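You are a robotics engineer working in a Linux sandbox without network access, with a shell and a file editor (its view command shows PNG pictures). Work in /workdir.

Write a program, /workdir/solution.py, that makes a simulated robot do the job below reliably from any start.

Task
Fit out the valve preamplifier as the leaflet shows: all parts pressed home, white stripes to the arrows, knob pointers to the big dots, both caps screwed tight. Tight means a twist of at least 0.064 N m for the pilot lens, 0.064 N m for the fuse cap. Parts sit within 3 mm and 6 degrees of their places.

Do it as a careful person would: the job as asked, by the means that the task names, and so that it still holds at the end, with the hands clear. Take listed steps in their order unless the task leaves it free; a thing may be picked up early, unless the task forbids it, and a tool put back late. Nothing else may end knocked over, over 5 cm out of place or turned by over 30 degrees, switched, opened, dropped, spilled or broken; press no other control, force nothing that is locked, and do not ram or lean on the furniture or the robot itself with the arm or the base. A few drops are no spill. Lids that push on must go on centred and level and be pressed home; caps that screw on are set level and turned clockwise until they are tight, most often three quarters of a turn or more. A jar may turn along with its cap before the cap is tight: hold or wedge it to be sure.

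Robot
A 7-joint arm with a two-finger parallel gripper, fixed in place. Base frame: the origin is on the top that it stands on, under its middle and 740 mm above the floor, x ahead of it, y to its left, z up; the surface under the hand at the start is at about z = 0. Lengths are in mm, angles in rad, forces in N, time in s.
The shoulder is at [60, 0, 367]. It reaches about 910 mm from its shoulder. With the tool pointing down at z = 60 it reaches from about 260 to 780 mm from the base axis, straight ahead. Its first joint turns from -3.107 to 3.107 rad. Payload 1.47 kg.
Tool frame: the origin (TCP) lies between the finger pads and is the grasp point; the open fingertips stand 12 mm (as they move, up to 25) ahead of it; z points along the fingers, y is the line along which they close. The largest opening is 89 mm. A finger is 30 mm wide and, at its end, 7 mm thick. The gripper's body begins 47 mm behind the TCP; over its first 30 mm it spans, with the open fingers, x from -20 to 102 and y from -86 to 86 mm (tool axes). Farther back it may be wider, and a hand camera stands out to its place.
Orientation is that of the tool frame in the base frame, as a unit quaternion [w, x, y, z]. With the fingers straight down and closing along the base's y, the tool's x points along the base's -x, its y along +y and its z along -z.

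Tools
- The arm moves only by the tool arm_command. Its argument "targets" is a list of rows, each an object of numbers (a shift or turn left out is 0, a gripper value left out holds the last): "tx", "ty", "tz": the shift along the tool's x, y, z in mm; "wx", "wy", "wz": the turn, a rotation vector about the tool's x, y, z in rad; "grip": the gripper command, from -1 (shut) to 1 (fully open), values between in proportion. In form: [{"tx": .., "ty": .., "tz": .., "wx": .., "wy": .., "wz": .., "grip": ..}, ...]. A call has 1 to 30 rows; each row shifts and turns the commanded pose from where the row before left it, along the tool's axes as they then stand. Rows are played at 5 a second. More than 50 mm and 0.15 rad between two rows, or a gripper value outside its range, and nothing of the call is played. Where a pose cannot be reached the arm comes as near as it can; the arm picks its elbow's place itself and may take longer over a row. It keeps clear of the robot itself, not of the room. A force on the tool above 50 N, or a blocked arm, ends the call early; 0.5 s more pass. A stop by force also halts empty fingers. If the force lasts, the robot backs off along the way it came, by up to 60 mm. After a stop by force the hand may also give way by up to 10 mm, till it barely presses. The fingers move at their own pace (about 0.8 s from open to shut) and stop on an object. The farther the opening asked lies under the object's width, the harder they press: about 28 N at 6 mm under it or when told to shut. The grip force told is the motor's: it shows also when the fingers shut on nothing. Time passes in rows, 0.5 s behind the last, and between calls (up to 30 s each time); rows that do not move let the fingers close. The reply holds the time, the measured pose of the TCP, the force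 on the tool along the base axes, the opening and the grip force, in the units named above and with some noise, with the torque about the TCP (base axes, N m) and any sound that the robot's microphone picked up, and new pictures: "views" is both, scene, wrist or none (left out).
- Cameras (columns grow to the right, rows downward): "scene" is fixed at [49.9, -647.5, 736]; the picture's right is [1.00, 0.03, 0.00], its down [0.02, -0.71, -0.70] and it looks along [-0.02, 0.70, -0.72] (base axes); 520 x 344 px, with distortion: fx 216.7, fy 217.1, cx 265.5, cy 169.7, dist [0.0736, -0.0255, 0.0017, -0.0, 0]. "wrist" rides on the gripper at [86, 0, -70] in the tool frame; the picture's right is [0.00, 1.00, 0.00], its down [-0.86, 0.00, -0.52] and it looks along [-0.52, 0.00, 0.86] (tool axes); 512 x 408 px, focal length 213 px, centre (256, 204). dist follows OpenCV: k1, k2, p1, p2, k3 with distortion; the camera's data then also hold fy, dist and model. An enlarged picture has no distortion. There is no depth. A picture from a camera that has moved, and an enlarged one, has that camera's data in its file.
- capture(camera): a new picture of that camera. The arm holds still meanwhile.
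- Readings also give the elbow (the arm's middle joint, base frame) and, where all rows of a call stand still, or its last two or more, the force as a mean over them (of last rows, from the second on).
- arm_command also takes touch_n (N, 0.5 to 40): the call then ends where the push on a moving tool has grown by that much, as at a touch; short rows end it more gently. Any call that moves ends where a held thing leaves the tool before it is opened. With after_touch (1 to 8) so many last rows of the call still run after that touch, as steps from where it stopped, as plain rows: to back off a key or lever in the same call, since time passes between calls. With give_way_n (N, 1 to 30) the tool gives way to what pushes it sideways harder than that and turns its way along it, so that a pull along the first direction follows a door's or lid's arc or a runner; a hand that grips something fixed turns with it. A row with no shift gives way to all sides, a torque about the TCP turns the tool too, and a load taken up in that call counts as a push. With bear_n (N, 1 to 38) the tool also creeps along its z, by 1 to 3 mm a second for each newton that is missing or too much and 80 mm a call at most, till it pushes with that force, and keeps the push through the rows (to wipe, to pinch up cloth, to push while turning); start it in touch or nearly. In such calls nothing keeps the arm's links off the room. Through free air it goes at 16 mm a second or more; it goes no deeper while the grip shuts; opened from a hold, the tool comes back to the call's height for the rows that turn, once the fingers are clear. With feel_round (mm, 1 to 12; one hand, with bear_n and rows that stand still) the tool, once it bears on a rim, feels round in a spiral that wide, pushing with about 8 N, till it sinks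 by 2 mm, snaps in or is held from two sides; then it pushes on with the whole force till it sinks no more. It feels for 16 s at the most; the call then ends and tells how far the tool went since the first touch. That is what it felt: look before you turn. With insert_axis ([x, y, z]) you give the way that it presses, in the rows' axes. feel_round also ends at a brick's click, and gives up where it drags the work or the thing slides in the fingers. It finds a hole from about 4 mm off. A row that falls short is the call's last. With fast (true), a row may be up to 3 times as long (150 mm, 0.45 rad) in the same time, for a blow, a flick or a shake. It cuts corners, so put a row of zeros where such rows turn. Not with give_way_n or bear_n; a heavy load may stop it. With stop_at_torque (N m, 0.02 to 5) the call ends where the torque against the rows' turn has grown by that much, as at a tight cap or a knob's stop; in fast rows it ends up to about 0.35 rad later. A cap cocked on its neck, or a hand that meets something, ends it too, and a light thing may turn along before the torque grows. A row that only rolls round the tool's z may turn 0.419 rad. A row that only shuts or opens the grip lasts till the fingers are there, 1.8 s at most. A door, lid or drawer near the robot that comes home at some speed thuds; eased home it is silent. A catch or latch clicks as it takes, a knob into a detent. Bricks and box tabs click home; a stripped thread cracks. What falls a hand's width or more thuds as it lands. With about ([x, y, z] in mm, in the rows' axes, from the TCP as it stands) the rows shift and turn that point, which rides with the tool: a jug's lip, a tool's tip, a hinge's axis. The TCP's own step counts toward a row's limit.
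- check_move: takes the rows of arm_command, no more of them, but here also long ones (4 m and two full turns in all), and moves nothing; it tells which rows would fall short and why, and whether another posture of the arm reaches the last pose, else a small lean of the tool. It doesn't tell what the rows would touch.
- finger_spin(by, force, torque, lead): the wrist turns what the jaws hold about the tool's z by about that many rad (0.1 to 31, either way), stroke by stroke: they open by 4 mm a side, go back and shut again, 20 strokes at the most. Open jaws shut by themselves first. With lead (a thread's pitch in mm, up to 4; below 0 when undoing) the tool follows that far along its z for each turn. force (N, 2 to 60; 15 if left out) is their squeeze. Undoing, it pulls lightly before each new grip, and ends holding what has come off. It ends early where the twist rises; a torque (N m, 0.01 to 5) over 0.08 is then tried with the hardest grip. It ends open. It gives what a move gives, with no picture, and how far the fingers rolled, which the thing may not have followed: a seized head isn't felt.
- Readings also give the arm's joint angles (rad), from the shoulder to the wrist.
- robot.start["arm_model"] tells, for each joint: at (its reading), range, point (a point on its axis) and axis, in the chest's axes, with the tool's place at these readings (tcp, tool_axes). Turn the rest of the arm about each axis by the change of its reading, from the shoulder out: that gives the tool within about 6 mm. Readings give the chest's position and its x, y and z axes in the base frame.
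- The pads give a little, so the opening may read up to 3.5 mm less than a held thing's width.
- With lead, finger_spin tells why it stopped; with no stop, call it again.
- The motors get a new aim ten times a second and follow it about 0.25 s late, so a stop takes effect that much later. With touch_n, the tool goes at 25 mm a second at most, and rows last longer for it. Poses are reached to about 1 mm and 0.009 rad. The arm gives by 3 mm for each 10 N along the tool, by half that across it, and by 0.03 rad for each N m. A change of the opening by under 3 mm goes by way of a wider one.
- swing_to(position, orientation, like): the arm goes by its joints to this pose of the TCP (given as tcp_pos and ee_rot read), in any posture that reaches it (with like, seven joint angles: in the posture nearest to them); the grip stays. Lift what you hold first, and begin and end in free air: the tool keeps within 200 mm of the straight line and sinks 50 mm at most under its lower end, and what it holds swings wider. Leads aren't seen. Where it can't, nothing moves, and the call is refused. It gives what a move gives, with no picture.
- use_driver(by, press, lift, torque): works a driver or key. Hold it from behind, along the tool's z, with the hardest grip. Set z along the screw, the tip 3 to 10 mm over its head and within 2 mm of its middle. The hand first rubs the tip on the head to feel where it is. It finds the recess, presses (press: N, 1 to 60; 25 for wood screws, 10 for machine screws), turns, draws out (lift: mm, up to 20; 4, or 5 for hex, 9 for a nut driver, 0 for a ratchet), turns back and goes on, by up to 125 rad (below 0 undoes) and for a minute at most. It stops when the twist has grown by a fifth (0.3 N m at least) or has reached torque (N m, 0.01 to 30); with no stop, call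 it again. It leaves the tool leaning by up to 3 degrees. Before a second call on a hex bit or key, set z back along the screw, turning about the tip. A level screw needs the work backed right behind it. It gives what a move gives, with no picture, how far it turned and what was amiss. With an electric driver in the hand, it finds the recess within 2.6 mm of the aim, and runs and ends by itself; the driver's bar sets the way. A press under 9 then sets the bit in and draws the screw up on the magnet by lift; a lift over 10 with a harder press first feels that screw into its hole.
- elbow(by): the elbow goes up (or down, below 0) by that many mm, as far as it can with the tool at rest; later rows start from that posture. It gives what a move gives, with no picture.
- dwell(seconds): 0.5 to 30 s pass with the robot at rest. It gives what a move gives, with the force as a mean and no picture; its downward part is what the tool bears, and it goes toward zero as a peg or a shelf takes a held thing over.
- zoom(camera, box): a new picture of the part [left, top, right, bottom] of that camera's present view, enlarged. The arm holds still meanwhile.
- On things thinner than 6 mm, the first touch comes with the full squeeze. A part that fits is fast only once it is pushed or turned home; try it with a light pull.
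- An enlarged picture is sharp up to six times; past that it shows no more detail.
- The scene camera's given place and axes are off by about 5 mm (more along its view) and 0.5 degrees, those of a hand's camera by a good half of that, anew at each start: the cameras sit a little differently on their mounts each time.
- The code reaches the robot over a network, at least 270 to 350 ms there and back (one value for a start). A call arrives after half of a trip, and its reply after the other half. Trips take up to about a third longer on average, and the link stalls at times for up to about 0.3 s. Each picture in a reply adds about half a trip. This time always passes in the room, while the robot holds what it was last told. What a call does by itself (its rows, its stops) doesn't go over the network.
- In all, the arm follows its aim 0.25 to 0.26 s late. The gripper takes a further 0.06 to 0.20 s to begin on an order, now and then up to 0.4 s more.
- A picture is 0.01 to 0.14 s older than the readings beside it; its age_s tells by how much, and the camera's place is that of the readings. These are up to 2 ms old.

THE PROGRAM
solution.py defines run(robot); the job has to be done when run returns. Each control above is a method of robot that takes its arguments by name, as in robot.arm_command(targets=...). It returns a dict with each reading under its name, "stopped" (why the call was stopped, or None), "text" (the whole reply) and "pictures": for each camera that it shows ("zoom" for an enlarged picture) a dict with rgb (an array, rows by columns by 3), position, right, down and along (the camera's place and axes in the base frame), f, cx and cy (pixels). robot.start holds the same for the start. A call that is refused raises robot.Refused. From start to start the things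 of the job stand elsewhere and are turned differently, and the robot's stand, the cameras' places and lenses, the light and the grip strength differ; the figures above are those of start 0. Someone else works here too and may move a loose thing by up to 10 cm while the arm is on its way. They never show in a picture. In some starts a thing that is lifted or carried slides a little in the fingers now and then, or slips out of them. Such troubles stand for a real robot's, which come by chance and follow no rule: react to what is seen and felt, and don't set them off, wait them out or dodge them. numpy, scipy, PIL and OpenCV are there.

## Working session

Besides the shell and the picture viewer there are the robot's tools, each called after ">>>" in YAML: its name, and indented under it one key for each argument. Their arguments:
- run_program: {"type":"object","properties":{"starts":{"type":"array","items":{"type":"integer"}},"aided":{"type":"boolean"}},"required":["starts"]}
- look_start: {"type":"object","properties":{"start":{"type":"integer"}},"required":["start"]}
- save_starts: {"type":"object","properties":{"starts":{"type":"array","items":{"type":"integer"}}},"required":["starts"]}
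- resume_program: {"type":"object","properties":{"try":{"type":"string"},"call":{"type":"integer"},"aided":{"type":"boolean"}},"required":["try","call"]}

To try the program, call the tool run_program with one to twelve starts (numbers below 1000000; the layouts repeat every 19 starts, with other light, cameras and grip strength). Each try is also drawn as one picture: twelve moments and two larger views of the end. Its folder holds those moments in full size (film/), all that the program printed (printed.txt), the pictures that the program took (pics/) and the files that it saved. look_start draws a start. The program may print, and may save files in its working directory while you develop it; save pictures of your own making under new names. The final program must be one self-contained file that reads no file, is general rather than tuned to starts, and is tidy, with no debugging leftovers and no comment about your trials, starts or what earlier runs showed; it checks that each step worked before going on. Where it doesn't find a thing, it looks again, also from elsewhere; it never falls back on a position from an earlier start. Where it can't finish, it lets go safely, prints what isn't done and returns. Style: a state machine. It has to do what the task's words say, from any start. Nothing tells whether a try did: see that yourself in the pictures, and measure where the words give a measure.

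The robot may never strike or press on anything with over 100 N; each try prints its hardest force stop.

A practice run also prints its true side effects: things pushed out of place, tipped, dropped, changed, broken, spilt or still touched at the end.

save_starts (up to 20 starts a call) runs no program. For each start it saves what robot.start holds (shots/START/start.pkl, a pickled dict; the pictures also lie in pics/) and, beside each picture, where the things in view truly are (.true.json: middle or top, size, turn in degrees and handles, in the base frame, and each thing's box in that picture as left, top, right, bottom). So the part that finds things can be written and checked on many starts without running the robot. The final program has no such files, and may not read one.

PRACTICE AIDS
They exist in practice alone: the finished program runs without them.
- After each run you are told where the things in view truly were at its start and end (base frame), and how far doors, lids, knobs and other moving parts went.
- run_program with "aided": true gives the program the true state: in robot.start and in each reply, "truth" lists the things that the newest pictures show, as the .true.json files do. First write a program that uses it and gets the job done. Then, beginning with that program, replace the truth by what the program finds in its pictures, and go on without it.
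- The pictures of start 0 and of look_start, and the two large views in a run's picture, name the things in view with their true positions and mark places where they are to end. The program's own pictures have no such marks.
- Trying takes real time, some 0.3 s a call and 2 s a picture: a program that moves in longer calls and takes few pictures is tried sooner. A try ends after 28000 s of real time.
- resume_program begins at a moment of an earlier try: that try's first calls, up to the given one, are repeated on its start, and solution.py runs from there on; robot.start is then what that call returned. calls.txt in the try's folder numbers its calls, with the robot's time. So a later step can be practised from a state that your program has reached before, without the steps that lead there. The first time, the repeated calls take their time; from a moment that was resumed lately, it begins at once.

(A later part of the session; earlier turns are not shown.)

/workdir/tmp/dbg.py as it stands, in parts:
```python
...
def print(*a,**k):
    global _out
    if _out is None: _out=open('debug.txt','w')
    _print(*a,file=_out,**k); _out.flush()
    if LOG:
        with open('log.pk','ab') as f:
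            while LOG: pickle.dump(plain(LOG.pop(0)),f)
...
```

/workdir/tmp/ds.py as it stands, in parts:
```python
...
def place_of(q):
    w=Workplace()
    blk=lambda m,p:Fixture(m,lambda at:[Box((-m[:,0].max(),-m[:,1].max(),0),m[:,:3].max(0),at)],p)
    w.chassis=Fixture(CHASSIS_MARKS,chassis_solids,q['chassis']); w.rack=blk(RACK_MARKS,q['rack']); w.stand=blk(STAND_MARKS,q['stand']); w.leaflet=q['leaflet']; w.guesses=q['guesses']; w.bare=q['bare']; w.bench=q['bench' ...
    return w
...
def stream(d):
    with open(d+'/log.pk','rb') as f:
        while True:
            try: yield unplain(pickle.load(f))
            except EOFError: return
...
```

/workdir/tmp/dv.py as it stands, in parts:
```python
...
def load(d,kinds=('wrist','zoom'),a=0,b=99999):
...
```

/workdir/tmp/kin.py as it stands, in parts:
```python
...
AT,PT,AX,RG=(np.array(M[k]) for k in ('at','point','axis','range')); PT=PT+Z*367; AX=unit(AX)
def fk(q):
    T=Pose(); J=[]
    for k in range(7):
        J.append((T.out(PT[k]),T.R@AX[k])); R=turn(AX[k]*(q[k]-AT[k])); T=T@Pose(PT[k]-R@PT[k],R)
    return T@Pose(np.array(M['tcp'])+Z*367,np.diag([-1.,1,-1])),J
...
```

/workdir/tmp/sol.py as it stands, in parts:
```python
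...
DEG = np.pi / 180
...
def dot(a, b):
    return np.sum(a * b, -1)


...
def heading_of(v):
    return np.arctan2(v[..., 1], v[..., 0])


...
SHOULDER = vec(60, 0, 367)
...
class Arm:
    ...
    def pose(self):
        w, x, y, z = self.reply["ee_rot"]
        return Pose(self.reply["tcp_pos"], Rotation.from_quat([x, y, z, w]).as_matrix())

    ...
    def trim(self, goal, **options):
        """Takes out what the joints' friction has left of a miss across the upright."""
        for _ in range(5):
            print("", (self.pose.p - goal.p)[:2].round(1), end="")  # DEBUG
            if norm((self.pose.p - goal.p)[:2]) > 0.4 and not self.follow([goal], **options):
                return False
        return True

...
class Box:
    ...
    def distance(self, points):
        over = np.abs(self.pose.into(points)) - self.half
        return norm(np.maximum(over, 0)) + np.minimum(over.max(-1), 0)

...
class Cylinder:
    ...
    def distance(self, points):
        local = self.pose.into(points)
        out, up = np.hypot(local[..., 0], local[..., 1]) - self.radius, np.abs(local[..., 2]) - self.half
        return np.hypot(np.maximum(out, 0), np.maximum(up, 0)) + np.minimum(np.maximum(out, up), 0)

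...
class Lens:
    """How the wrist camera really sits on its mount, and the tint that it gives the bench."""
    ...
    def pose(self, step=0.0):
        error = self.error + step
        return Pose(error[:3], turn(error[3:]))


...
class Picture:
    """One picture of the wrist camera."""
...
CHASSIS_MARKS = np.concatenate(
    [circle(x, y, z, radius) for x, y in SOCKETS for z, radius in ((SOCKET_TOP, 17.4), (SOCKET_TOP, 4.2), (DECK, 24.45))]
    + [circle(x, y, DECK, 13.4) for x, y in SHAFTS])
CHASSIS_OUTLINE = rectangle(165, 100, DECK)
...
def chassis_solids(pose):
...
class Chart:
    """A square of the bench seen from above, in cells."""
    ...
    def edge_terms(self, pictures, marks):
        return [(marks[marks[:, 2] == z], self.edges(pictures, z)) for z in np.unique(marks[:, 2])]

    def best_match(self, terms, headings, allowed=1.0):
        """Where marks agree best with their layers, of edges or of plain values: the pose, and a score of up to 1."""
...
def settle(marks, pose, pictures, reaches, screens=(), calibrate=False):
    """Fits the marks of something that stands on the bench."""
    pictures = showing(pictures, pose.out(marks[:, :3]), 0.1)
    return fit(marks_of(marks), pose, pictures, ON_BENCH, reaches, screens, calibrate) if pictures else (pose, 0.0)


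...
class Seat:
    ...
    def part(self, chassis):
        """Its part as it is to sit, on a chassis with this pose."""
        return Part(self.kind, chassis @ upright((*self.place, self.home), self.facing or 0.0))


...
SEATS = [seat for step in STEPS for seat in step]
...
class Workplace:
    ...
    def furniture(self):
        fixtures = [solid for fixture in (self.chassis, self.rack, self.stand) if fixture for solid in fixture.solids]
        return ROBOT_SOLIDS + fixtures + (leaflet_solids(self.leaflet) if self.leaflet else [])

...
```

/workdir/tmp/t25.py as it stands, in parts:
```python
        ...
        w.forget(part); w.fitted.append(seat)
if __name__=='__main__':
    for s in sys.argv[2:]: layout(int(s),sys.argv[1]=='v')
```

```bash
cd /workdir && cat > tmp/odd.py <<'E'
import sys,re,glob
def blocks(f):
    t=open(f).read(); return ['=='+b for b in t.split('\n==')[1:]]
def plainly(b):
    bad=('SLID','recover','no plan','nothing','seek','again','set down','Trace','Not done','pick:','put:','carry:','look:','check:','plan:','press:')+(('felt',) if not b.startswith('== fuse t') else ())
    return not any(k in b for k in bad) and b.count('study')==1
def short(l):
    l=re.sub(r' straighten \[[^\]]*\] -> \[[^\]]*\]',' STR',l); l=re.sub(r'\s+',' ',l).replace('[ ','[').replace(' ]',']').replace('-0. ','0 ').replace('-0.]','0]').replace('. ',' ').replace('.]',']')
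    l=re.sub(r' trim( \[[^\]]*\])* (\[[^\]]*\]) put',r' trim \2 put',l).replace(' tilt 0/0','').replace(' mark 1.00','').replace(' views 2','').replace(' [0 0 1]','')
    l=re.sub(r'take miss.*?width (\S+).*',r'w\1',l).replace('still there: share','st').replace('share ','').replace('merit ','')
    return l[:200]
for d in sorted(glob.glob('/workdir/runs/%s_start%s'%(sys.argv[1],sys.argv[2]))):
    print('####',d[-12:]); n=0
    for b in blocks(d+'/debug.txt'):
        if not plainly(b):
            n+=1
            if n<=int(sys.argv[3]) : print('|'.join(short(l) for l in b.split('\n') if l.strip())[:1500])
    print(n,'odd')
E
python3 tmp/odd.py 021 '6[0-4]' 7
```

```text
#### /021_start60
== right power valve t 175| study power valve [806.3 -338.4 18.3] [-0.99 -0.16 -0.03] 0.37 0.61 mark 0.82 TRUE[-0.3 -0.6 0.7] tilt 90/92| plan 1.8 seat slant 45 gap 7.0 w 36.8| st 0.63 moved [-0.3 -0.3 -0.4]| w36.6| chassis 0.90 [-0.4 0.3 0] in hand: 0.44/0.44 [0 1 0] 0.46 moved [0.2 0 0.1] 0.0 TRUE[0.1 -0.5 -0.1] tilt 3/0 yaw -15.2| trim [0 0.7] put [0.6 -0.7 13.9] [0.8 -0.1 0.7] False felt [2.4 -0.1 11.1] [2.4 2.2 6.1] False None|put: the power valve did not go in| recover [547 -224 142] [2.4 2.2 6.1] 36.6 None [-0.211, 0.473, -0.014, 2.112, -1.302, 0.752, -0.81] TRUE[-0.4 -0.2 0.8] tilt 1/0 yaw -14.8| STR| chassis 0.92 [-0.1 0.1 0] in hand: 0.47/0.47 [0 0 0] 0.42 moved [-0.2 0 0.1] 0.4 TRUE[-1 0.3 0.8] tilt 2/0 yaw -14.9| trim [0.2 0.2] put [1.1 0.2 11.3] [-0.3 0.3 0.8] False felt [-3.7 1.2 9.3] [-1.6 1.2 10.5] False None|put: the power valve did not go in| recover [541 -223 140] [-1.6 1.2 10.5] 36.6 None [-0.255, 0.454, 0.028, 2.161, -1.424, 0.744, -0.733] TRUE[0.2 0.7 2.1] tilt 3/2 yaw -15.7| STR| chassis 0.91 [-0.2 0.3 0] in hand: 0.45/0.35 [-2 0 0.05] SLID 0.44 moved [0.8 0 -4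] 3.2 TRUE[0.4 -0.3 -0.4] tilt 1/3 yaw -15.2| trim [0.3 -1] put [0.4 -0.1 14.1] [0.1 -0.5 0.7] False felt [-5.3 9.1 3.8] [1.7 1.5 5.7] False None| pressed [0.5 0.5 0] [-0.8 1.4 6.7]| seated: 0.71 [-0.2 0.1 0.1] mark 2.4 0.43 TRUE[-0.1 -0.6 0] yaw 3.1
== pilot lens t 1178| study lens [561.1 62.8 16] 0.60 0.53 TRUE[-208.1 -172.8 54]| plan 1.8 seat slant 0 gap 7.0 w 24.8| st 0.82 moved [0.4 0.1 0]| w24.4| chassis 0.91 [-0.1 -0.1 0] in hand: 0.70/0.70 [-1 0 0] 0.78 moved [-0.2 0 -0.2] 0.2 TRUE[-270.2 -1.2 -47]| trim [0.2 0.1] put [0.6 0.1 3.8] [-0.3 0.5 -0.4] False felt [0.5 0.5 -1] [0.3 1.1 -0.1] False stopped in row 3: it sank and bears again, or is held from two sides; the commanded pose i| spin [0.3 0.3 -2.2] s rolled: 7.994 strokes: 4| spin [0.2 0.2 -2.6] s rolled: 4.294 strokes: 4 stopped: the twist at the wrist rose to the torque asked for| seated: 0.78 [0.2 0 -1.3] mark 0.0 0.00 TRUE[-270.2 0.4 -8.3]
2 odd
#### /021_start61
== treble knob t 932| study red knob [492.6 127.8 10.2] 0.60 0.60 mark 0.75 TRUE[0.4 1.2 -0.2] yaw 1.5| plan 0.4 seat slant 0 gap 7.0 w 22| st 0.72 moved [-0.1 1.1 0]| w0.1|pick: the fingers did not close on the red knob| recover [492 128 28] [0.2 -0.2 -0.6] 35.7 None [0.565, 0.604, -0.225, 2.26, 0.429, 0.316, 1.426] None| STR
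== treble knob t 965| study: nothing at red knob [493 128 10] 0.60 -> 0.00 2| seek red knob [493 128 20] 130 [([417.0, 186.0, 10.0], 0.63), ([416.0, 189.0, 10.0], 0.42), ([417.0, 185.0, 14.0], 0.32), ([417.0, 183.0, 11.0], 0.3)]
2 odd
#### /021_start62
== fuse t 1313| STR| study fuse [218.2 -63.3 16] 0.17 0.74 TRUE[-0.2 0.3 0]| plan 0.7 seat slant 15 gap 7.0 w 6| st 0.95 moved [-0.6 0.2 0]| w6.1| chassis 0.94 [-0.2 -0.4 0] in hand: 0.39/0.39 [0 1 -0.05] 0.23 moved [-0.1 0 -0.1] 0.0 TRUE[-0.2 0.5 0.8] tilt 1/0| trim [0.3 -0.1] put [0.4 -0.5 10.3] [0 -0.6 0.2] False felt [-1.6 -1.4 -5.5] [1.9 1.1 0.8] False stopped in row 3: it sank and bears again, or is held from two sides; the commanded pose i| pressed [0.7 -0.6 0] [0.2 0.3 0.5]| seated: 0.92 [0.1 -0.1 0.5] mark 0.0 0.00 TRUE[-0.2 -0.2 0]
1 odd
#### /021_start63
== right pre valve t 550| study pre valve [193.7 690 38.5] 0.45 0.74 mark 0.52 TRUE[0.3 0 0.5] yaw -1.4| plan 0.4 seat slant 15 gap 7.0 w 28| st 0.83 moved [0.2 -0.4 0]| w28.1| chassis 0.92 [-0.2 -0.1 0] in hand: 0.74/0.74 [0 0 0] 0.71 moved [-0.1 0 0] 0.0 TRUE[0.1 0.5 0] yaw -1.3| trim [-0.7 0.4] put [0.7 0 1.1] [-1.2 -1.1 2.6] False felt [-0.1 -1.6 -6.2] [0.6 0.1 -0.1] False stopped in row 3: the force on the tool passed its limit at 50 N (the readings are from af| pressed [-0.2 0.3 0.3] [-0.7 0.3 0.2]| seated: 0.76 [-0.1 -0.1 -0.2] mark 0.0 0.00 TRUE[0 -2.2 0.5] yaw -2.6
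== output transformer t 862| study output transformer [105.2 548.2 34.9] 0.54 0.59 mark 0.30 TRUE[-0.2 -0.2 0.1] yaw -1.6| plan 0.3 seat slant 0 gap 7.0 w 34.8| st 0.71 moved [-0.1 -0.4 0]| w34.8| chassis 0.91 [-0.1 -2 0] chassis again [-0.4 -1.6 0]| chassis 0.91 [0.2 0.2 0] in hand: 0.81/0.81 [-1 1 0] 0.56 moved [0.1 0 0] 0.0 TRUE[-0.4 -0.3 1] yaw -2.2| trim [-0.3 0.3] put [0.6 0.6 -0.2] [0.3 -0.5 -2.9] True| seated: 0.81 [0 0 -0.5] mark 0.0 0.00 TRUE[0.5 0 0] yaw -2.3
== gain knob t 1570| study black knob [531.5 -168.2 10.2] 0.49 0.65 mark 0.87 TRUE[-247.5 383.2 55.8] yaw -141.4| plan 1.2 [532 -167 0] slant 0 gap 7.0 w 22| st 0.74 moved [0.2 -0.1 0]| w21.7| in hand: 0.72/0.72 [0 0 -0.05] 0.69 moved [-0.3 0 -0.2] 0.1 TRUE[-248.4 381.3 35.3] yaw -135.2| trim [0.6 -0.1] put [-0.1 -0.1 0.4] [-0.2 -0.5 0] False|Not done: gain knob, bulb, fuse, pilot lens, fuse cap
3 odd
#### /021_start64
== input transformer t 854| study input transformer [476.4 713.6 34.9] 0.47 0.60 mark 0.40 TRUE[0.6 0.4 0.1] yaw -1.5| plan 1.3 seat slant 45 gap 7.0 w 34.8| st 0.49 moved [1 1 0]|pick: the fingers met something on their way to the input transformer| recover [482 702 68] [0 0.4 -0.7] 48.9 stopped in row 2: the arm was blocked (forearm on something outside); the commanded pose is now the measured one [0.88, 1.37, 0.3, 0.927, 0.597, 0.183, 2.004] N| STR
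== pilot lens t 1421| study lens [539.2 -145.5 16] 0.46 0.45 | plan 1.8 seat slant 0 gap 7.0 w 24.8| st 0.73 moved [0.4 -0.9 0]| w24.8| chassis 0.77 [0 -0.3 0] in hand: 0.84/0.84 [-2 0 0] 0.66 moved [-0.5 0 -0.4] 0.2 | trim [0.2 -0.2] put [0 -1.8 5.8] [-1.2 1.2 -1.4] False felt [-0.6 1.1 -1.3] [0.7 5.1 3.4] False None| spin [-0.1 0.3 -3.6] t press of base, trunk or arm so far: 38 N stops so far: 1 fingers rolled: 7.994 strokes: 4| spin [0 0.4 -4] t press of base, trunk or arm so far: 38 N stops so far: 1 fingers rolled: 4.119 strokes: 4 stopped: the twist at the wrist rose to the torque asked for| seated: 0.83 [0.1 0 -2.1] mark 0.0 0.00 
2 odd
```

```bash
cd /workdir && python3 tmp/odd.py 021 '6[57]' 8 | cut -c1-1100; grep -n "passed its limit" -B7 -A1 runs/021_start63/texts.txt | cut -c1-330; grep -n "blocked" -B3 runs/021_start64/texts.txt | cut -c1-400
```

```text
#### /021_start65
== left power valve t 124| study power valve [208.1 -8.5 12.9] [0.14 -0.99 0.01] 0.36 0.53 mark 0.75 TRUE[0.9 -1.5 6.1] tilt 90/89| plan 3.7 [419 -383 18] slant 75 gap 7.0 w 36.8| st 0.44 moved [1.2 -2.5 3.1]| study power valve [210.7 -13.6 15.3] [0.17 -0.99 0.02] 0.36 0.44 mark 0.49 TRUE[-1.7 3.6 3.7] tilt 90/89| plan 3.2 [419 -383 18] slant 75 gap 7.0 w 36.8| st 0.53 moved [-0.4 -1.2 2.3]| w36.7| in hand: 0.73/0.69 [-3 0 0] 0.33 moved [0 0 0] 0.2 TRUE[2.8 3.2 2.6] tilt 91/90| trim [-1 0.5] put [0.7 -0.5 -2.1] [0.5 0.4 0.1] False
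== left power valve t 203| study power valve [380.4 -415.5 14.6] [-0.81 -0.59 -0.01] 0.40 0.52 mark 0.83 TRUE[0.6 1.5 3.4] tilt 90/91| plan 1.4 seat slant 45 gap 7.0 w 36.8| st 0.70 moved [-1.2 0.6 1.3]| w36.7| chassis 0.89 [2.6 3 0] chassis again [2.5 -0.4 0]| chassis 0.90 [-0.3 3.5 0] chassis again [1.9 1.5 0]| in hand: 0.77/0.76 [-2 1 0.05] 0.50 moved [-0.2 0 -0.1] 0.5 TRUE[-1.9 1.8 -1.3] tilt 1/1 yaw -2.6| trim [0.1 0.4] put [1 0.2 15.5] [-0.4 -0.4 0.4] False felt [-2 1.8 1.3] [0.4 1.1 1.1] True stopped in row 3: it sank and bears again, or is held from two sides; the commanded pose i| seated: 0.60 [0 0.4 -0.6] mark 0.0 0.00 TRUE[-3.5 3.5 0] yaw -2.8
== right power valve t 282| STR| study power valve [355.6 0.4 17.5] [-0.99 -0.17 0] 0.29 0.62 mark 0.57 TRUE[-3.6 2.6 1.5] tilt 90/90| plan 3.3 [407 -371 18] slant 90 gap 7.0 w 36.8| st 0.23 moved [-0.8 -0.6 0.7]| study power valve [349.2 0.5 17.2] [-0.98 -0.19 0.07] 0.20 0.49 mark 0.55 TRUE[2.8 2.5 1.8] tilt 90/86| plan 3.3 [407 -371 18] slant 90 gap 7.0 w 36.8| st 0.28 moved [0.5 0 1.1]| study power valve [355.3 4.6 16.3] [-0.98 -0.18 0.01] 0.35 0.63 mark 0.53 views 3 TRUE[-3.3 -1.6 2.7] tilt 90/90| plan 3.4 [407 -371 18] slant 90 gap 7.0 w 36.8| st 0.70 moved [0.3 -0.6 2.6]| w36.2| in hand: 0.43/0.42 [-2 -1 0.05] 0.24 moved [-0.3 0 -0.3] 0.2 TRUE[-2 -2.2 1.9] tilt 90/90| trim [0.2 0.6] put [0.4 -0.1 -1.5] [0.7 0.6 0.1] False
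== right power valve t 379| study power valve [366.6 -403.1 19.9] [-0.81 -0.59 0.01] 0.34 0.73 mark 0.85 TRUE[-3.6 -1.9 -1.9] tilt 90/90| plan 1.4 seat slant 30 gap 7.0 w 36.8| st 0.61 moved [-1.2 0.7 -0.5]| w36.7| chassis 0.34 [-0.5 -0.1 0] chassis again [-5.1 7.1 0]| chassis 0.75 [-1 0.4 0] in hand: 0.67/0.67 [-2 -1 0] 0.50 moved [-0.4 0 -0.2] 0.3 TRUE[0.7 -1.2 3.2] yaw 2.0| trim [-0.3 -0.4] put [1.1 -2.1 -3] [1.4 -2.2 -0.3] True| seated: 0.84 [-0.2 -0.3 -1.4] mark 1.0 0.63 TRUE[1.8 -3.6 0] yaw 2.2
== rectifier t 451| study rectifier [249.7 -208.5 46.7] 0.37 0.38 mark 0.00 views 5 TRUE[-0.7 -4.5 0.3] yaw 137.0| plan 1.3 [363 127 6] slant 0 gap 7.0 w 28| st 0.35 moved [0.5 -0.7 0]| w30.8| in hand: 0.70/0.70 [0 0 0] 0.57 moved [-0.1 0 -0.2] 0.1 TRUE[0.8 2.9 0] tilt 1/0 yaw 136.3| trim [-0.1 -0.1] put [1.1 -0.2 10.5] [0.3 -0.1 1.6] False felt [-2.9 -0.7 0] [0.1 -0.6 0.6] False stopped in row 3: it sank and bears again, or is held from two sides; the commanded pose i
== rectifier t 539| STR| study rectifier [363.1 126.8 53] 0.43 0.64 mark 0.59 TRUE[-3.1 2.2 0] yaw 0.8| plan 0.0 seat slant 0 gap 7.0 w 28| st 0.32 moved [-0.6 0 0]| w30.7| chassis 0.37 [-0.3 0.4 0] chassis again [2.9 -8 0]| chassis 0.92 [-2.8 1.3 0] chassis again [0.1 -0.1 0]| in hand: 0.67/0.49 [5 -1 0.05] SLID 0.55 moved [4.8 0 4.7] 3.0 TRUE[-0.2 -0.9 5.1] tilt 0/3 yaw 0.1| trim [-0.1 0] put [0.5 -1.6 9.5] [-0.2 0.4 0.3] False felt [1 6 -4.5] [-0.6 -0.4 -0.2] True stopped in row 3: it sank and bears again, or is held from two sides; the commanded pose i| seated: 0.48 [-0.1 0.1 0] mark 0.0 0.00 TRUE[0 4.4 0.5] yaw 0.2
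== left pre valve t 638| study pre valve [446.1 178.3 38.4] 0.35 0.36 mark 0.36 views 5 TRUE[-1.1 4.7 0.6] yaw 15.2| plan 0.0 seat slant 0 gap 7.0 w 28| st 0.27 moved [0.8 0.7 0]| STR| study pre valve [448.8 181.1 38] 0.38 0.49 mark 0.42 views 5 TRUE[-3.8 1.9 1] yaw 7.1| plan 0.0 seat slant 0 gap 7.0 w 28| st 0.55 moved [0.1 1.5 0]| w27.7| chassis 0.33 [-0.1 -0.1 0] chassis again [3.5 2.7 0]| chassis 0.91 [-0.8 1.3 0] in hand: 0.61/0.61 [0 1 0] 0.51 moved [-0.2 0 -0.1] 0.2 TRUE[-3 1 0.7] yaw 7.1| trim [0.2 0.2] put [0.5 -0.7 13.4] [0 -0.4 0.3] False felt [-1.5 1 -0.6] [1.1 -0.8 0.4] True stopped in row 3: it sank and bears again, or is held from two sides; the commanded pose i| seated: 0.66 [0.1 0.2 0] mark -145.5 0.06 TRUE[-4.4 1.5 0.5] yaw 7.1
== middle pre valve t 770| study pre valve [280.2 -97.1 38.5] 0.34 0.53 mark 0.42 TRUE[-2.2 -0.9 0.5] yaw 5.0| plan 0.2 seat slant 15 gap 7.0 w 28| st 0.70 moved [1 -1.5 0]| w28.1| chassis 0.41 [0.2 0.3 0] chassis again [-5.1 5.6 0]| chassis 0.89 [0.2 0.2 0] in hand: 0.70/0.70 [1 1 -0.05] 0.50 moved [0.1 0 0.1] 0.2 TRUE[0.2 -2.1 1.1] yaw 4.5| trim [0.1 0.3] put [0.4 -1.4 -0.5] [1.2 -3.2 -2.1] True| seated: 0.93 [0.3 0.1 0.2] mark 0.0 0.00 TRUE[1.1 -4 0.5] yaw 5.3
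35 odd
#### /021_start67
== gain knob t 944| study black knob [338.4 -145 10.1] 0.48 0.55 mark 0.85 TRUE[0.6 0 -0.1] yaw -0.1| plan 0.3 seat slant 0 gap 7.0 w 22| st 0.05 moved [0.2 -0.5 0]| study: nothing at black knob [338 -145 10] 0.48 -> 0.00 2| seek black knob [338 -145 20] 130 [([268.0, -124.0, 10.0], 0.57), ([278.0, -83.0, 10.0], 0.51), ([280.0, -83.0, 10.0], 0.48), ([273.0, -123.0, 10.0], 0.41)]
1 odd
341-341 arm_command 591.1 [272.0, 285.4, 139.0] [-0.2, -0.4, -0.2] 28.1 [-0.874, 0.199, 1.653, 2.836, -0.173, 0.126, -0.569] | joints allow a turn about the tool's z of: [4.189, -3.316]
342-342 arm_command 592.1 [271.6, 284.0, 138.7] [0.8, 0.4, -0.1] 28.1 [-0.888, 0.197, 1.667, 2.841, -0.173, 0.122, -0.559] | joints allow a turn about the tool's z of: [4.189, -3.316]
343-343 arm_command 593.2 [272.0, 285.2, 139.8] [-0.4, -0.5, -0.7] 28.1 [-0.892, 0.195, 1.676, 2.831, -0.176, 0.141, -0.559] | joints allow a turn about the tool's z of: [4.189, -3.316]
344-344 arm_command 594.2 [270.9, 285.4, 138.6] [1.1, 0.0, -0.7] 28.1 [-0.873, 0.199, 1.653, 2.838, -0.173, 0.124, -0.567] | joints allow a turn about the tool's z of: [4.189, -3.316]
345-345 arm_command 595.2 [272.0, 284.8, 139.6] [0.4, -0.8, -0.1] 28.1 [-0.895, 0.197, 1.676, 2.838, -0.175, 0.126, -0.555] | joints allow a turn about the tool's z of: [4.189, -3.316]
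346-346 arm_command 598.8 [272.3, 285.0, 123.7] [-1.2, -1.1, 2.6] 28.1 [-0.515, 0.185, 1.306, 2.833, -0.126, 0.065, -0.604] | joints allow a turn about the tool's z of: [4.363, -3.316] stopped in row 14: the force on the tool changed by as much as was asked; the commanded pose now lies on the row's line, as far along as the tool
347-347 arm_command 599.8 [272.2, 285.0, 123.7] [0.6, -0.4, 0.6] 28.1 [-0.517, 0.185, 1.306, 2.834, -0.126, 0.063, -0.602] | joints allow a turn about the tool's z of: [4.363, -3.316]
348:348 arm_command 606.8 [271.5, 283.4, 116.4] [0.6, 0.1, -0.1] 28.1 [-0.41, 0.229, 1.161, 2.862, -0.148, -0.04, -0.632] | joints allow a turn about the tool's z of: [4.712, -3.316] the tool went since the first touch: [-0.5, -1.5, -7.1] stops so far: 1, the hardest at 50 N stopped in row 3: the force on the tool passed its lim
349-349 arm_command 608.5 [271.5, 283.5, 116.4] [-0.1, 0.3, 0.4] 34.8 [-0.41, 0.23, 1.161, 2.862, -0.148, -0.038, -0.632] | joints allow a turn about the tool's z of: [4.712, -3.316] stops so far: 1, the hardest at 50 N
501-501 arm_command 881.4 [474.5, 701.3, 79.3] [0.1, 0.0, -0.5] 48.9 [0.887, 1.312, 0.278, 0.99, 0.597, 0.194, 2.035] | joints allow a turn about the tool's z of: [1.222, -6.109]
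502-502 arm_command 882.8 [477.5, 700.7, 70.5] [0.6, 0.2, -0.1] 48.9 [0.873, 1.347, 0.311, 0.965, 0.6, 0.175, 1.998] | joints allow a turn about the tool's z of: [1.222, -6.109] the forearm leant on something, up to 11 N
503-503 arm_command 884.0 [478.7, 702.2, 68.0] [0.2, -1.5, -0.2] 48.9 [0.871, 1.365, 0.314, 0.937, 0.595, 0.188, 1.993] | joints allow a turn about the tool's z of: [1.222, -5.934] the forearm leant on something, up to 21 N
504:504 arm_command 885.7 [481.9, 702.4, 68.2] [0.0, 0.4, -0.7] 48.9 [0.88, 1.37, 0.3, 0.927, 0.597, 0.183, 2.004] | joints allow a turn about the tool's z of: [1.222, -5.934] the forearm leant on something, up to 38 N hardest press of base, trunk or arm so far: 38 N stops so far: 1 stopped in row 2: the arm was blocked (forearm on something outside); the commanded pose is now the measured one
```

```bash
cd /workdir && grep -h survey runs/021_*/debug.txt; grep -c "leant" runs/021_*/texts.txt; grep -h "left the tool\|thud\|crack\|slid" runs/021_*/texts.txt | cut -c1-50,130-400 | head; ls runs/021_start65/pics | head -60 | tr '\n' ' '; cat tmp/dv.py
```

```text
survey [435.9 161.5  -0. ] 137.5 19 [-2.075  1.285  2.589 -0.001  0.002 -0.001]
survey [275.9 390.4  -0. ] -90.0 19 [ 1.181  0.932 -2.945 -0.002 -0.001  0.002]
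survey [255.9 355.   -0. ] -92.2 19 [ 1.249 -3.179  2.413 -0.002  0.004  0.001]
survey [ 488.1 -177.3   -0. ] 179.9 19 [-4.238 -1.496 -5.714  0.002  0.004  0.002]
survey [275.5 388.9  -0. ] -90.0 19 [ 1.218 -0.131 -3.777 -0.    -0.004 -0.002]
survey [ 390.2 -275.8    0. ] -180.0 19 [ 1.065  1.494 -5.045  0.003  0.005  0.002]
survey [207.8 289.    0. ] -3.4 19 [ 1.991  1.486  1.668 -0.002  0.002 -0.003]
survey [286.8 335.6  -0. ] -90.4 19 [-3.864  1.041 -1.757 -0.001  0.    -0.002]
survey [ 460.7 -150.9    0. ] -135.3 19 [ 1.181  1.398  0.83   0.006 -0.003  0.003]
survey [386.3 128.4  -0. ] -43.2 19 [ 0.549 -0.657 -1.37  -0.003 -0.002 -0.003]
runs/021_start57/texts.txt:0
runs/021_start58/texts.txt:0
runs/021_start59/texts.txt:0
runs/021_start60/texts.txt:5
runs/021_start61/texts.txt:0
runs/021_start62/texts.txt:0
runs/021_start63/texts.txt:0
runs/021_start64/texts.txt:7
runs/021_start65/texts.txt:0
runs/021_start67/texts.txt:0
000_scene.json 000_scene.png 000_wrist.json 000_wrist.png 005_zoom.json 005_zoom.png 006_zoom.json 006_zoom.png 008_zoom.json 008_zoom.png 009_zoom.json 009_zoom.png 012_zoom.json 012_zoom.png 013_zoom.json 013_zoom.png 015_zoom.json 015_zoom.png 016_zoom.json 016_zoom.png 019_zoom.json 019_zoom.png 020_zoom.json 020_zoom.png 022_zoom.json 022_zoom.png 023_zoom.json 023_zoom.png 026_zoom.json 026_zoom.png 027_zoom.json 027_zoom.png 029_zoom.json 029_zoom.png 030_zoom.json 030_zoom.png 033_zoom.json 033_zoom.png 034_zoom.json 034_zoom.png 036_zoom.json 036_zoom.png 037_zoom.json 037_zoom.png 040_zoom.json 040_zoom.png 041_zoom.json 041_zoom.png 044_zoom.json 044_zoom.png 045_zoom.json 045_zoom.png 047_zoom.json 047_zoom.png 048_zoom.json 048_zoom.png 051_zoom.json 051_zoom.png 052_zoom.json 052_zoom.png import cv2,glob,json,numpy as np,os
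def load(d,kinds=('wrist','zoom'),a=0,b=99999):
    out=[]
    for f in sorted(glob.glob(d+'/pics/*.json'),key=lambda f:int(os.path.basename(f).split('_')[0])):
        n=os.path.basename(f)[:-5]
        if 'true' in n: continue
        i,k=n.split('_')
        if k in kinds and a<=int(i)<=b:
            p=json.load(open(f)); p['rgb']=cv2.imread(f[:-5]+'.png')[:,:,::-1].copy(); p['name']=n; out.append(p)
    return out
def proj(p,P):
    A=np.array([p['right'],p['down'],p['along']]); v=(P-np.array(p['position']))@A.T
    z=np.maximum(v[...,2],1e-3)
    return np.stack([p['f']*v[...,0]/z+p['cx']-.5,p['f']*v[...,1]/z+p['cy']-.5],-1)
def ray(p,uv):
    A=np.array([p['right'],p['down'],p['along']]); uv=np.array(uv,float)
    return np.stack([(uv[...,0]+.5-p['cx'])/p['f'],(uv[...,1]+.5-p['cy'])/p['f'],np.ones(uv.shape[:-1])],-1)@A
def hit(p,uv,z):
    d=ray(p,uv); c=np.array(p['position']); return c+d*((z-c[2])/d[...,2])[...,None]
def truth(s):
    T={}
    for c in ['scene','wrist']:
        for t in json.load(open(f'/workdir/shots/{s%19}/pics/000_{c}.true.json'))['things']: T[(t['name'],tuple(t['centre']))]=t
    return list(T.values())
```

View /workdir/runs/021_start64/film.png

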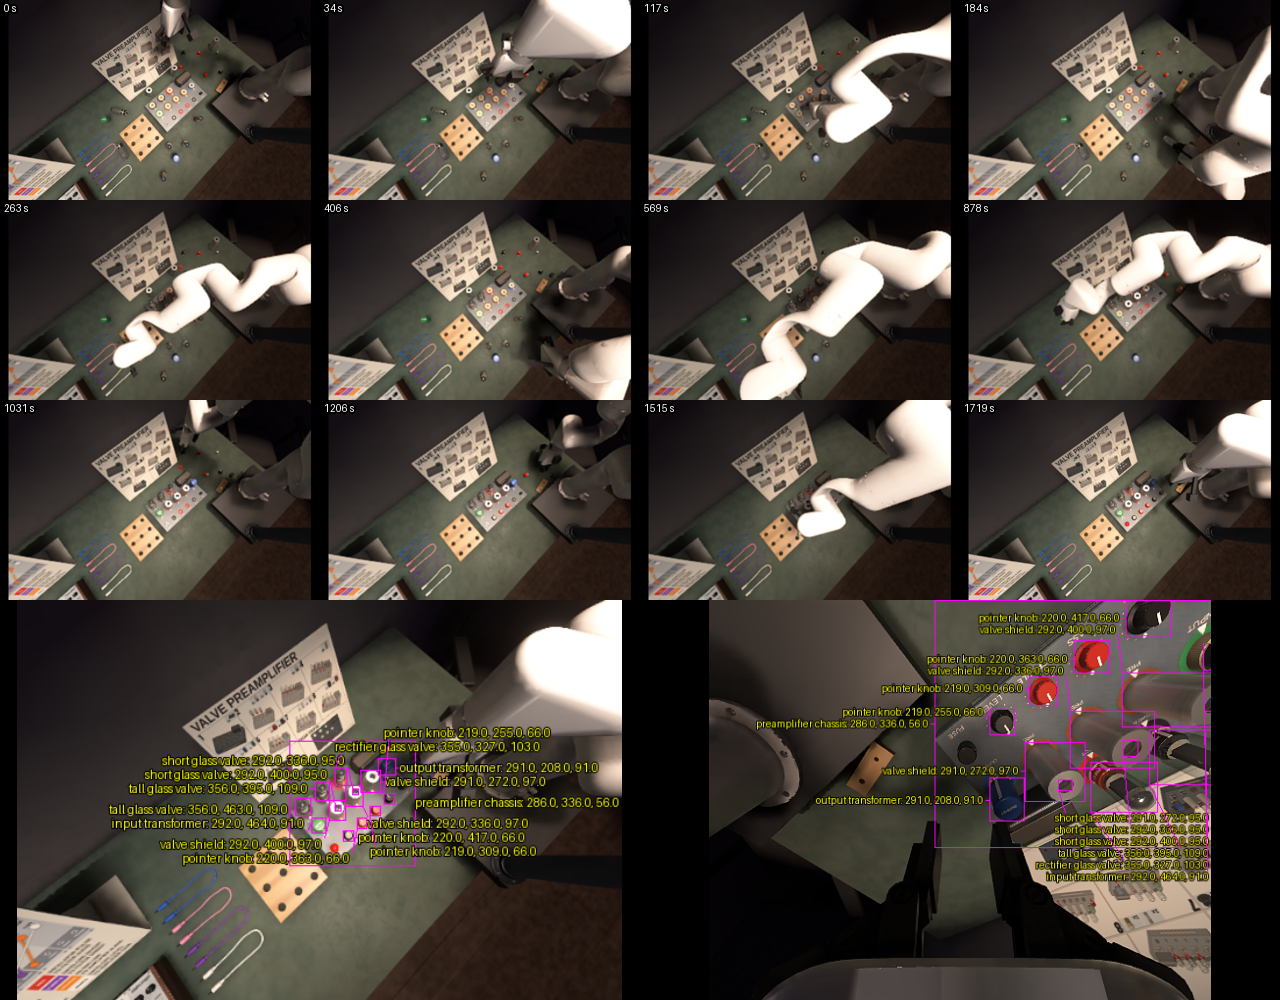

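```bash
cd /workdir && export OMP_NUM_THREADS=1 OPENBLAS_NUM_THREADS=1 && grep -h "leant" runs/021_start6[04]/texts.txt | sed 's/joints allow.*\] the/the/' | cut -c1-220; cat > tmp/t31.py <<'E'
from kin import *
import re
print(PT,AX,AT)
for s,nf in ((60,None),(64,9)):
    d=f'runs/021_start{s}'; e=next(stream(d)); w=place_of(e[1])
    for l in open(d+'/texts.txt'):
        if 'leant' not in l: continue
        q=np.array(eval(re.findall(r'\[[^\]]*\]',l)[2])); T,J=fk(q)
        p5,a5=J[4]; p6=J[5][0]; el=J[3][0]
        line=p6+np.outer(np.arange(-340,20,10),a5*np.sign(dot(a5,p6-el)))
        S=w.furniture()[3:]+[x.part(w.chassis.pose).solid for x in SEATS[:nf or 3]]
        D=np.array([x.distance(line) for x in S]); k,i=np.unravel_index(D.argmin(),D.shape)
        print(s,l[:30],'elbow',el.round(),'wrist',p6.round(),'near',S[k].pose.p.round(),S[k].half,'at',-340+10*i,line[i].round(),'d %.0f'%D.min())
E
python3 tmp/t31.py
```

```text
117 arm_command 201.8 [783.1, -340.3, 40.3] [-0.1, 0.2, 0.4] 50.6 [-0.822, 1.456, 0.637, 1.073, 0.068, 0.054, -1.23] | the wrist leant on something, up to 8 N
118 arm_command 202.8 [783.6, -340.4, 39.3] [0.4, 0.1, 0.9] 50.6 [-0.822, 1.461, 0.639, 1.063, 0.065, 0.063, -1.236] | the wrist leant on something, up to 12 N
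119 arm_command 203.9 [784.1, -342.3, 40.4] [0.0, -0.6, -0.4] 50.6 [-0.822, 1.468, 0.646, 1.058, 0.063, 0.058, -1.241] | the wrist leant on something, up to 26 N
120 arm_command 205.3 [784.0, -342.7, 40.4] [-0.7, -0.4, 5.4] 36.6 [-0.826, 1.468, 0.649, 1.058, 0.061, 0.056, -1.241] | the wrist leant on something, up to 27 N
122 arm_command 207.5 [780.4, -330.8, 57.7] [-0.6, -0.2, -0.5] 36.6 [-0.838, 1.382, 0.628, 1.168, 0.075, 0.042, -1.204] | the wrist leant on something, up to 9 N
502 arm_command 882.8 [477.5, 700.7, 70.5] [0.6, 0.2, -0.1] 48.9 [0.873, 1.347, 0.311, 0.965, 0.6, 0.175, 1.998] | the forearm leant on something, up to 11 N
503 arm_command 884.0 [478.7, 702.2, 68.0] [0.2, -1.5, -0.2] 48.9 [0.871, 1.365, 0.314, 0.937, 0.595, 0.188, 1.993] | the forearm leant on something, up to 21 N
504 arm_command 885.7 [481.9, 702.4, 68.2] [0.0, 0.4, -0.7] 48.9 [0.88, 1.37, 0.3, 0.927, 0.597, 0.183, 2.004] | the forearm leant on something, up to 38 N hardest press of base, trunk or arm so far: 38 N stops so far: 1
522 arm_command 924.8 [477.2, 701.6, 64.1] [-0.4, 1.1, 0.3] 48.9 [0.915, 1.368, 0.223, 0.899, 0.775, 0.262, 1.864] | the forearm leant on something, up to 8 N hardest press of base, trunk or arm so far: 38 N stops so far
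523 arm_command 925.8 [475.7, 702.0, 62.6] [0.1, -0.2, -0.1] 48.9 [0.916, 1.374, 0.222, 0.892, 0.773, 0.274, 1.866] | the forearm leant on something, up to 12 N hardest press of base, trunk or arm so far: 38 N stops so f
524 arm_command 927.2 [476.9, 701.2, 62.4] [-0.7, 0.3, -0.4] 34.3 [0.918, 1.37, 0.216, 0.895, 0.773, 0.269, 1.871] | the forearm leant on something, up to 17 N hardest press of base, trunk or arm so far: 38 N stops so fa
526 arm_command 929.1 [473.2, 699.2, 83.1] [-0.3, 0.0, -1.2] 34.3 [0.916, 1.292, 0.202, 0.977, 0.777, 0.276, 1.888] | the forearm leant on something, up to 16 N hardest press of base, trunk or arm so far: 38 N stops so f
[[  60.     0.   367. ]
 [  60.     0.   367. ]
 [  52.9    4.1  659.9]
 [  99.2  -20.7  661.4]
 [ 405.4 -184.6  609.9]
 [ 405.4 -184.6  609.9]
 [ 472.4 -220.5  512.9]] [[ 0.    0.    1.  ]
 [ 0.5   0.86  0.  ]
 [-0.02  0.01  1.  ]
 [ 0.47  0.88 -0.  ]
 [ 0.82 -0.44 -0.36]
 [ 0.47  0.88  0.  ]
 [-0.    0.   -1.  ]] [-0.53 -0.03  0.03  1.97  0.    1.2   2.65]
60 117 arm_command 201.8 [783.1,  elbow [ 284. -196.  359.] wrist [ 573. -275.  174.] near [ 548. -246.  109.] 53.0 at 0 [ 573. -275.  174.] d 23
60 118 arm_command 202.8 [783.6,  elbow [ 284. -195.  357.] wrist [ 573. -277.  174.] near [ 548. -246.  109.] 53.0 at 0 [ 573. -277.  174.] d 24
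60 119 arm_command 203.9 [784.1,  elbow [ 285. -195.  355.] wrist [ 573. -276.  173.] near [ 548. -246.  109.] 53.0 at 0 [ 573. -276.  173.] d 23
60 120 arm_command 205.3 [784.0,  elbow [ 284. -196.  355.] wrist [ 573. -277.  173.] near [ 548. -246.  109.] 53.0 at 0 [ 573. -277.  173.] d 24
60 122 arm_command 207.5 [780.4,  elbow [ 281. -199.  380.] wrist [ 569. -269.  193.] near [ 548. -246.  109.] 53.0 at 10 [ 577. -270.  186.] d 30
64 502 arm_command 882.8 [477.5,  elbow [238. 238. 383.] wrist [377. 516. 220.] near [357. 463. 109.] 53.0 at 10 [380. 523. 214.] d 70
64 503 arm_command 884.0 [478.7,  elbow [239. 238. 378.] wrist [381. 516. 218.] near [357. 463. 109.] 53.0 at 0 [381. 516. 218.] d 69
64 504 arm_command 885.7 [481.9,  elbow [237. 239. 376.] wrist [380. 517. 217.] near [357. 463. 109.] 53.0 at 0 [380. 517. 217.] d 68
64 522 arm_command 924.8 [477.2,  elbow [232. 243. 376.] wrist [383. 519. 221.] near [357. 463. 109.] 53.0 at 0 [383. 519. 221.] d 73
64 523 arm_command 925.8 [475.7,  elbow [232. 243. 374.] wrist [384. 519. 219.] near [357. 463. 109.] 53.0 at 0 [384. 519. 219.] d 72
64 524 arm_command 927.2 [476.9,  elbow [232. 243. 375.] wrist [384. 519. 221.] near [357. 463. 109.] 53.0 at 0 [384. 519. 221.] d 73
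64 526 arm_command 929.1 [473.2,  elbow [232. 241. 398.] wrist [383. 517. 242.] near [357. 463. 109.] 53.0 at 10 [386. 524. 236.] d 89
```

```bash
cd /workdir && export OMP_NUM_THREADS=1 OPENBLAS_NUM_THREADS=1 && cat > tmp/t32.py <<'E'
from ds import *
import re
def survey_pics(d):
    n=[int(l.split()[0]) for l in open(d+'/calls.txt') if 'zoom' in l]
    import json
    fs=sorted((int(os.path.basename(f).split('_')[0]) for f in glob.glob(d+'/pics/*_zoom.png')))
    return load(d,('zoom',),0,fs[43])
if __name__=='__main__':
    d='runs/021_start'+sys.argv[1]; L=Lens(); A=[Picture(p,L,88.8) for p in survey_pics(d)]; P,C=A[:38],A[38:]
    chart=Chart(SHOULDER+X*100,800,5.0)
    terms = chart.edge_terms(P, np.concatenate([CHASSIS_MARKS, CHASSIS_OUTLINE]))
    pose,sc = chart.best_match(terms, np.arange(0, 360, 4) * DEG); print(pose.p,heading_of(pose.R[:,0])/DEG,sc)
    def st(r,PP):
        global pose
        pose,sh=settle(CHASSIS_MARKS,pose,PP,r,chassis_solids(pose),True); print(r,pose.p,'%.1f'%(heading_of(pose.R[:,0])/DEG),'%.2f'%sh,L.error*[1,1,1,1000,1000,1000])
    for r in ((10,9,7),(7,5,4),(3,2,1.5,1)): st(r,P)
    st((2,1,.6,.6),A)
    print([ '%.2f'%settle(CHASSIS_MARKS,pose,[c],(.6,),chassis_solids(pose))[1] for c in C])
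    st((6,5,4,3),A); st((2,1,.6,.6),A)
    print([ '%.2f'%settle(CHASSIS_MARKS,pose,[c],(.6,),chassis_solids(pose))[1] for c in C])
E
python3 tmp/t32.py 65;python3 tmp/t32.py 60
```

```text
[ 460. -150.    0.] -135.99999999999997 0.6944669
(10, 9, 7) [ 460.83 -150.8     0.  ] -135.3 0.89 [ 0.67  1.42  0.77  5.21 -2.05  2.86]
(7, 5, 4) [ 460.86 -150.98    0.  ] -135.3 0.80 [ 0.58  1.1   0.66  4.79 -2.1   3.22]
(3, 2, 1.5, 1) [ 460.72 -150.95    0.  ] -135.3 0.72 [ 0.67  1.16  0.78  5.08 -1.94  3.22]
(2, 1, 0.6, 0.6) [ 460.67 -150.89    0.  ] -135.3 0.53 [ 1.18  1.4   0.83  5.56 -2.97  2.51]
['0.32', '0.36', '0.31', '0.32', '0.34', '0.28']
(6, 5, 4, 3) [ 460.7  -150.91   -0.  ] -135.3 0.61 [ 1.63  1.49  0.76  5.73 -4.17  1.9 ]
(2, 1, 0.6, 0.6) [ 460.63 -150.87   -0.  ] -135.3 0.53 [ 1.55  1.35  0.82  5.4  -3.76  2.08]
['0.32', '0.36', '0.29', '0.33', '0.34', '0.27']
[ 485. -175.    0.] 180.0 0.62764347
(10, 9, 7) [ 488.13 -177.13   -0.  ] 180.0 0.99 [-3.57 -0.88 -5.74  2.78  2.55  0.53]
(7, 5, 4) [ 488.13 -177.16   -0.  ] 180.0 0.98 [-3.68 -0.93 -5.78  2.62  2.79  0.67]
(3, 2, 1.5, 1) [ 488.16 -177.17   -0.  ] -180.0 0.94 [-3.74 -0.87 -5.65  2.9   2.99  0.74]
(2, 1, 0.6, 0.6) [ 488.14 -177.31   -0.  ] 179.9 0.93 [-4.24 -1.5  -5.72  1.52  3.84  2.13]
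['0.94', '0.92', '0.94', '0.90', '0.89', '0.90']
(6, 5, 4, 3) [ 488.12 -177.31   -0.  ] 179.9 0.97 [-4.24 -1.46 -5.73  1.59  3.78  2.17]
(2, 1, 0.6, 0.6) [ 488.14 -177.31   -0.  ] 179.9 0.93 [-4.24 -1.5  -5.71  1.52  3.85  2.13]
['0.94', '0.92', '0.94', '0.91', '0.90', '0.91']
```

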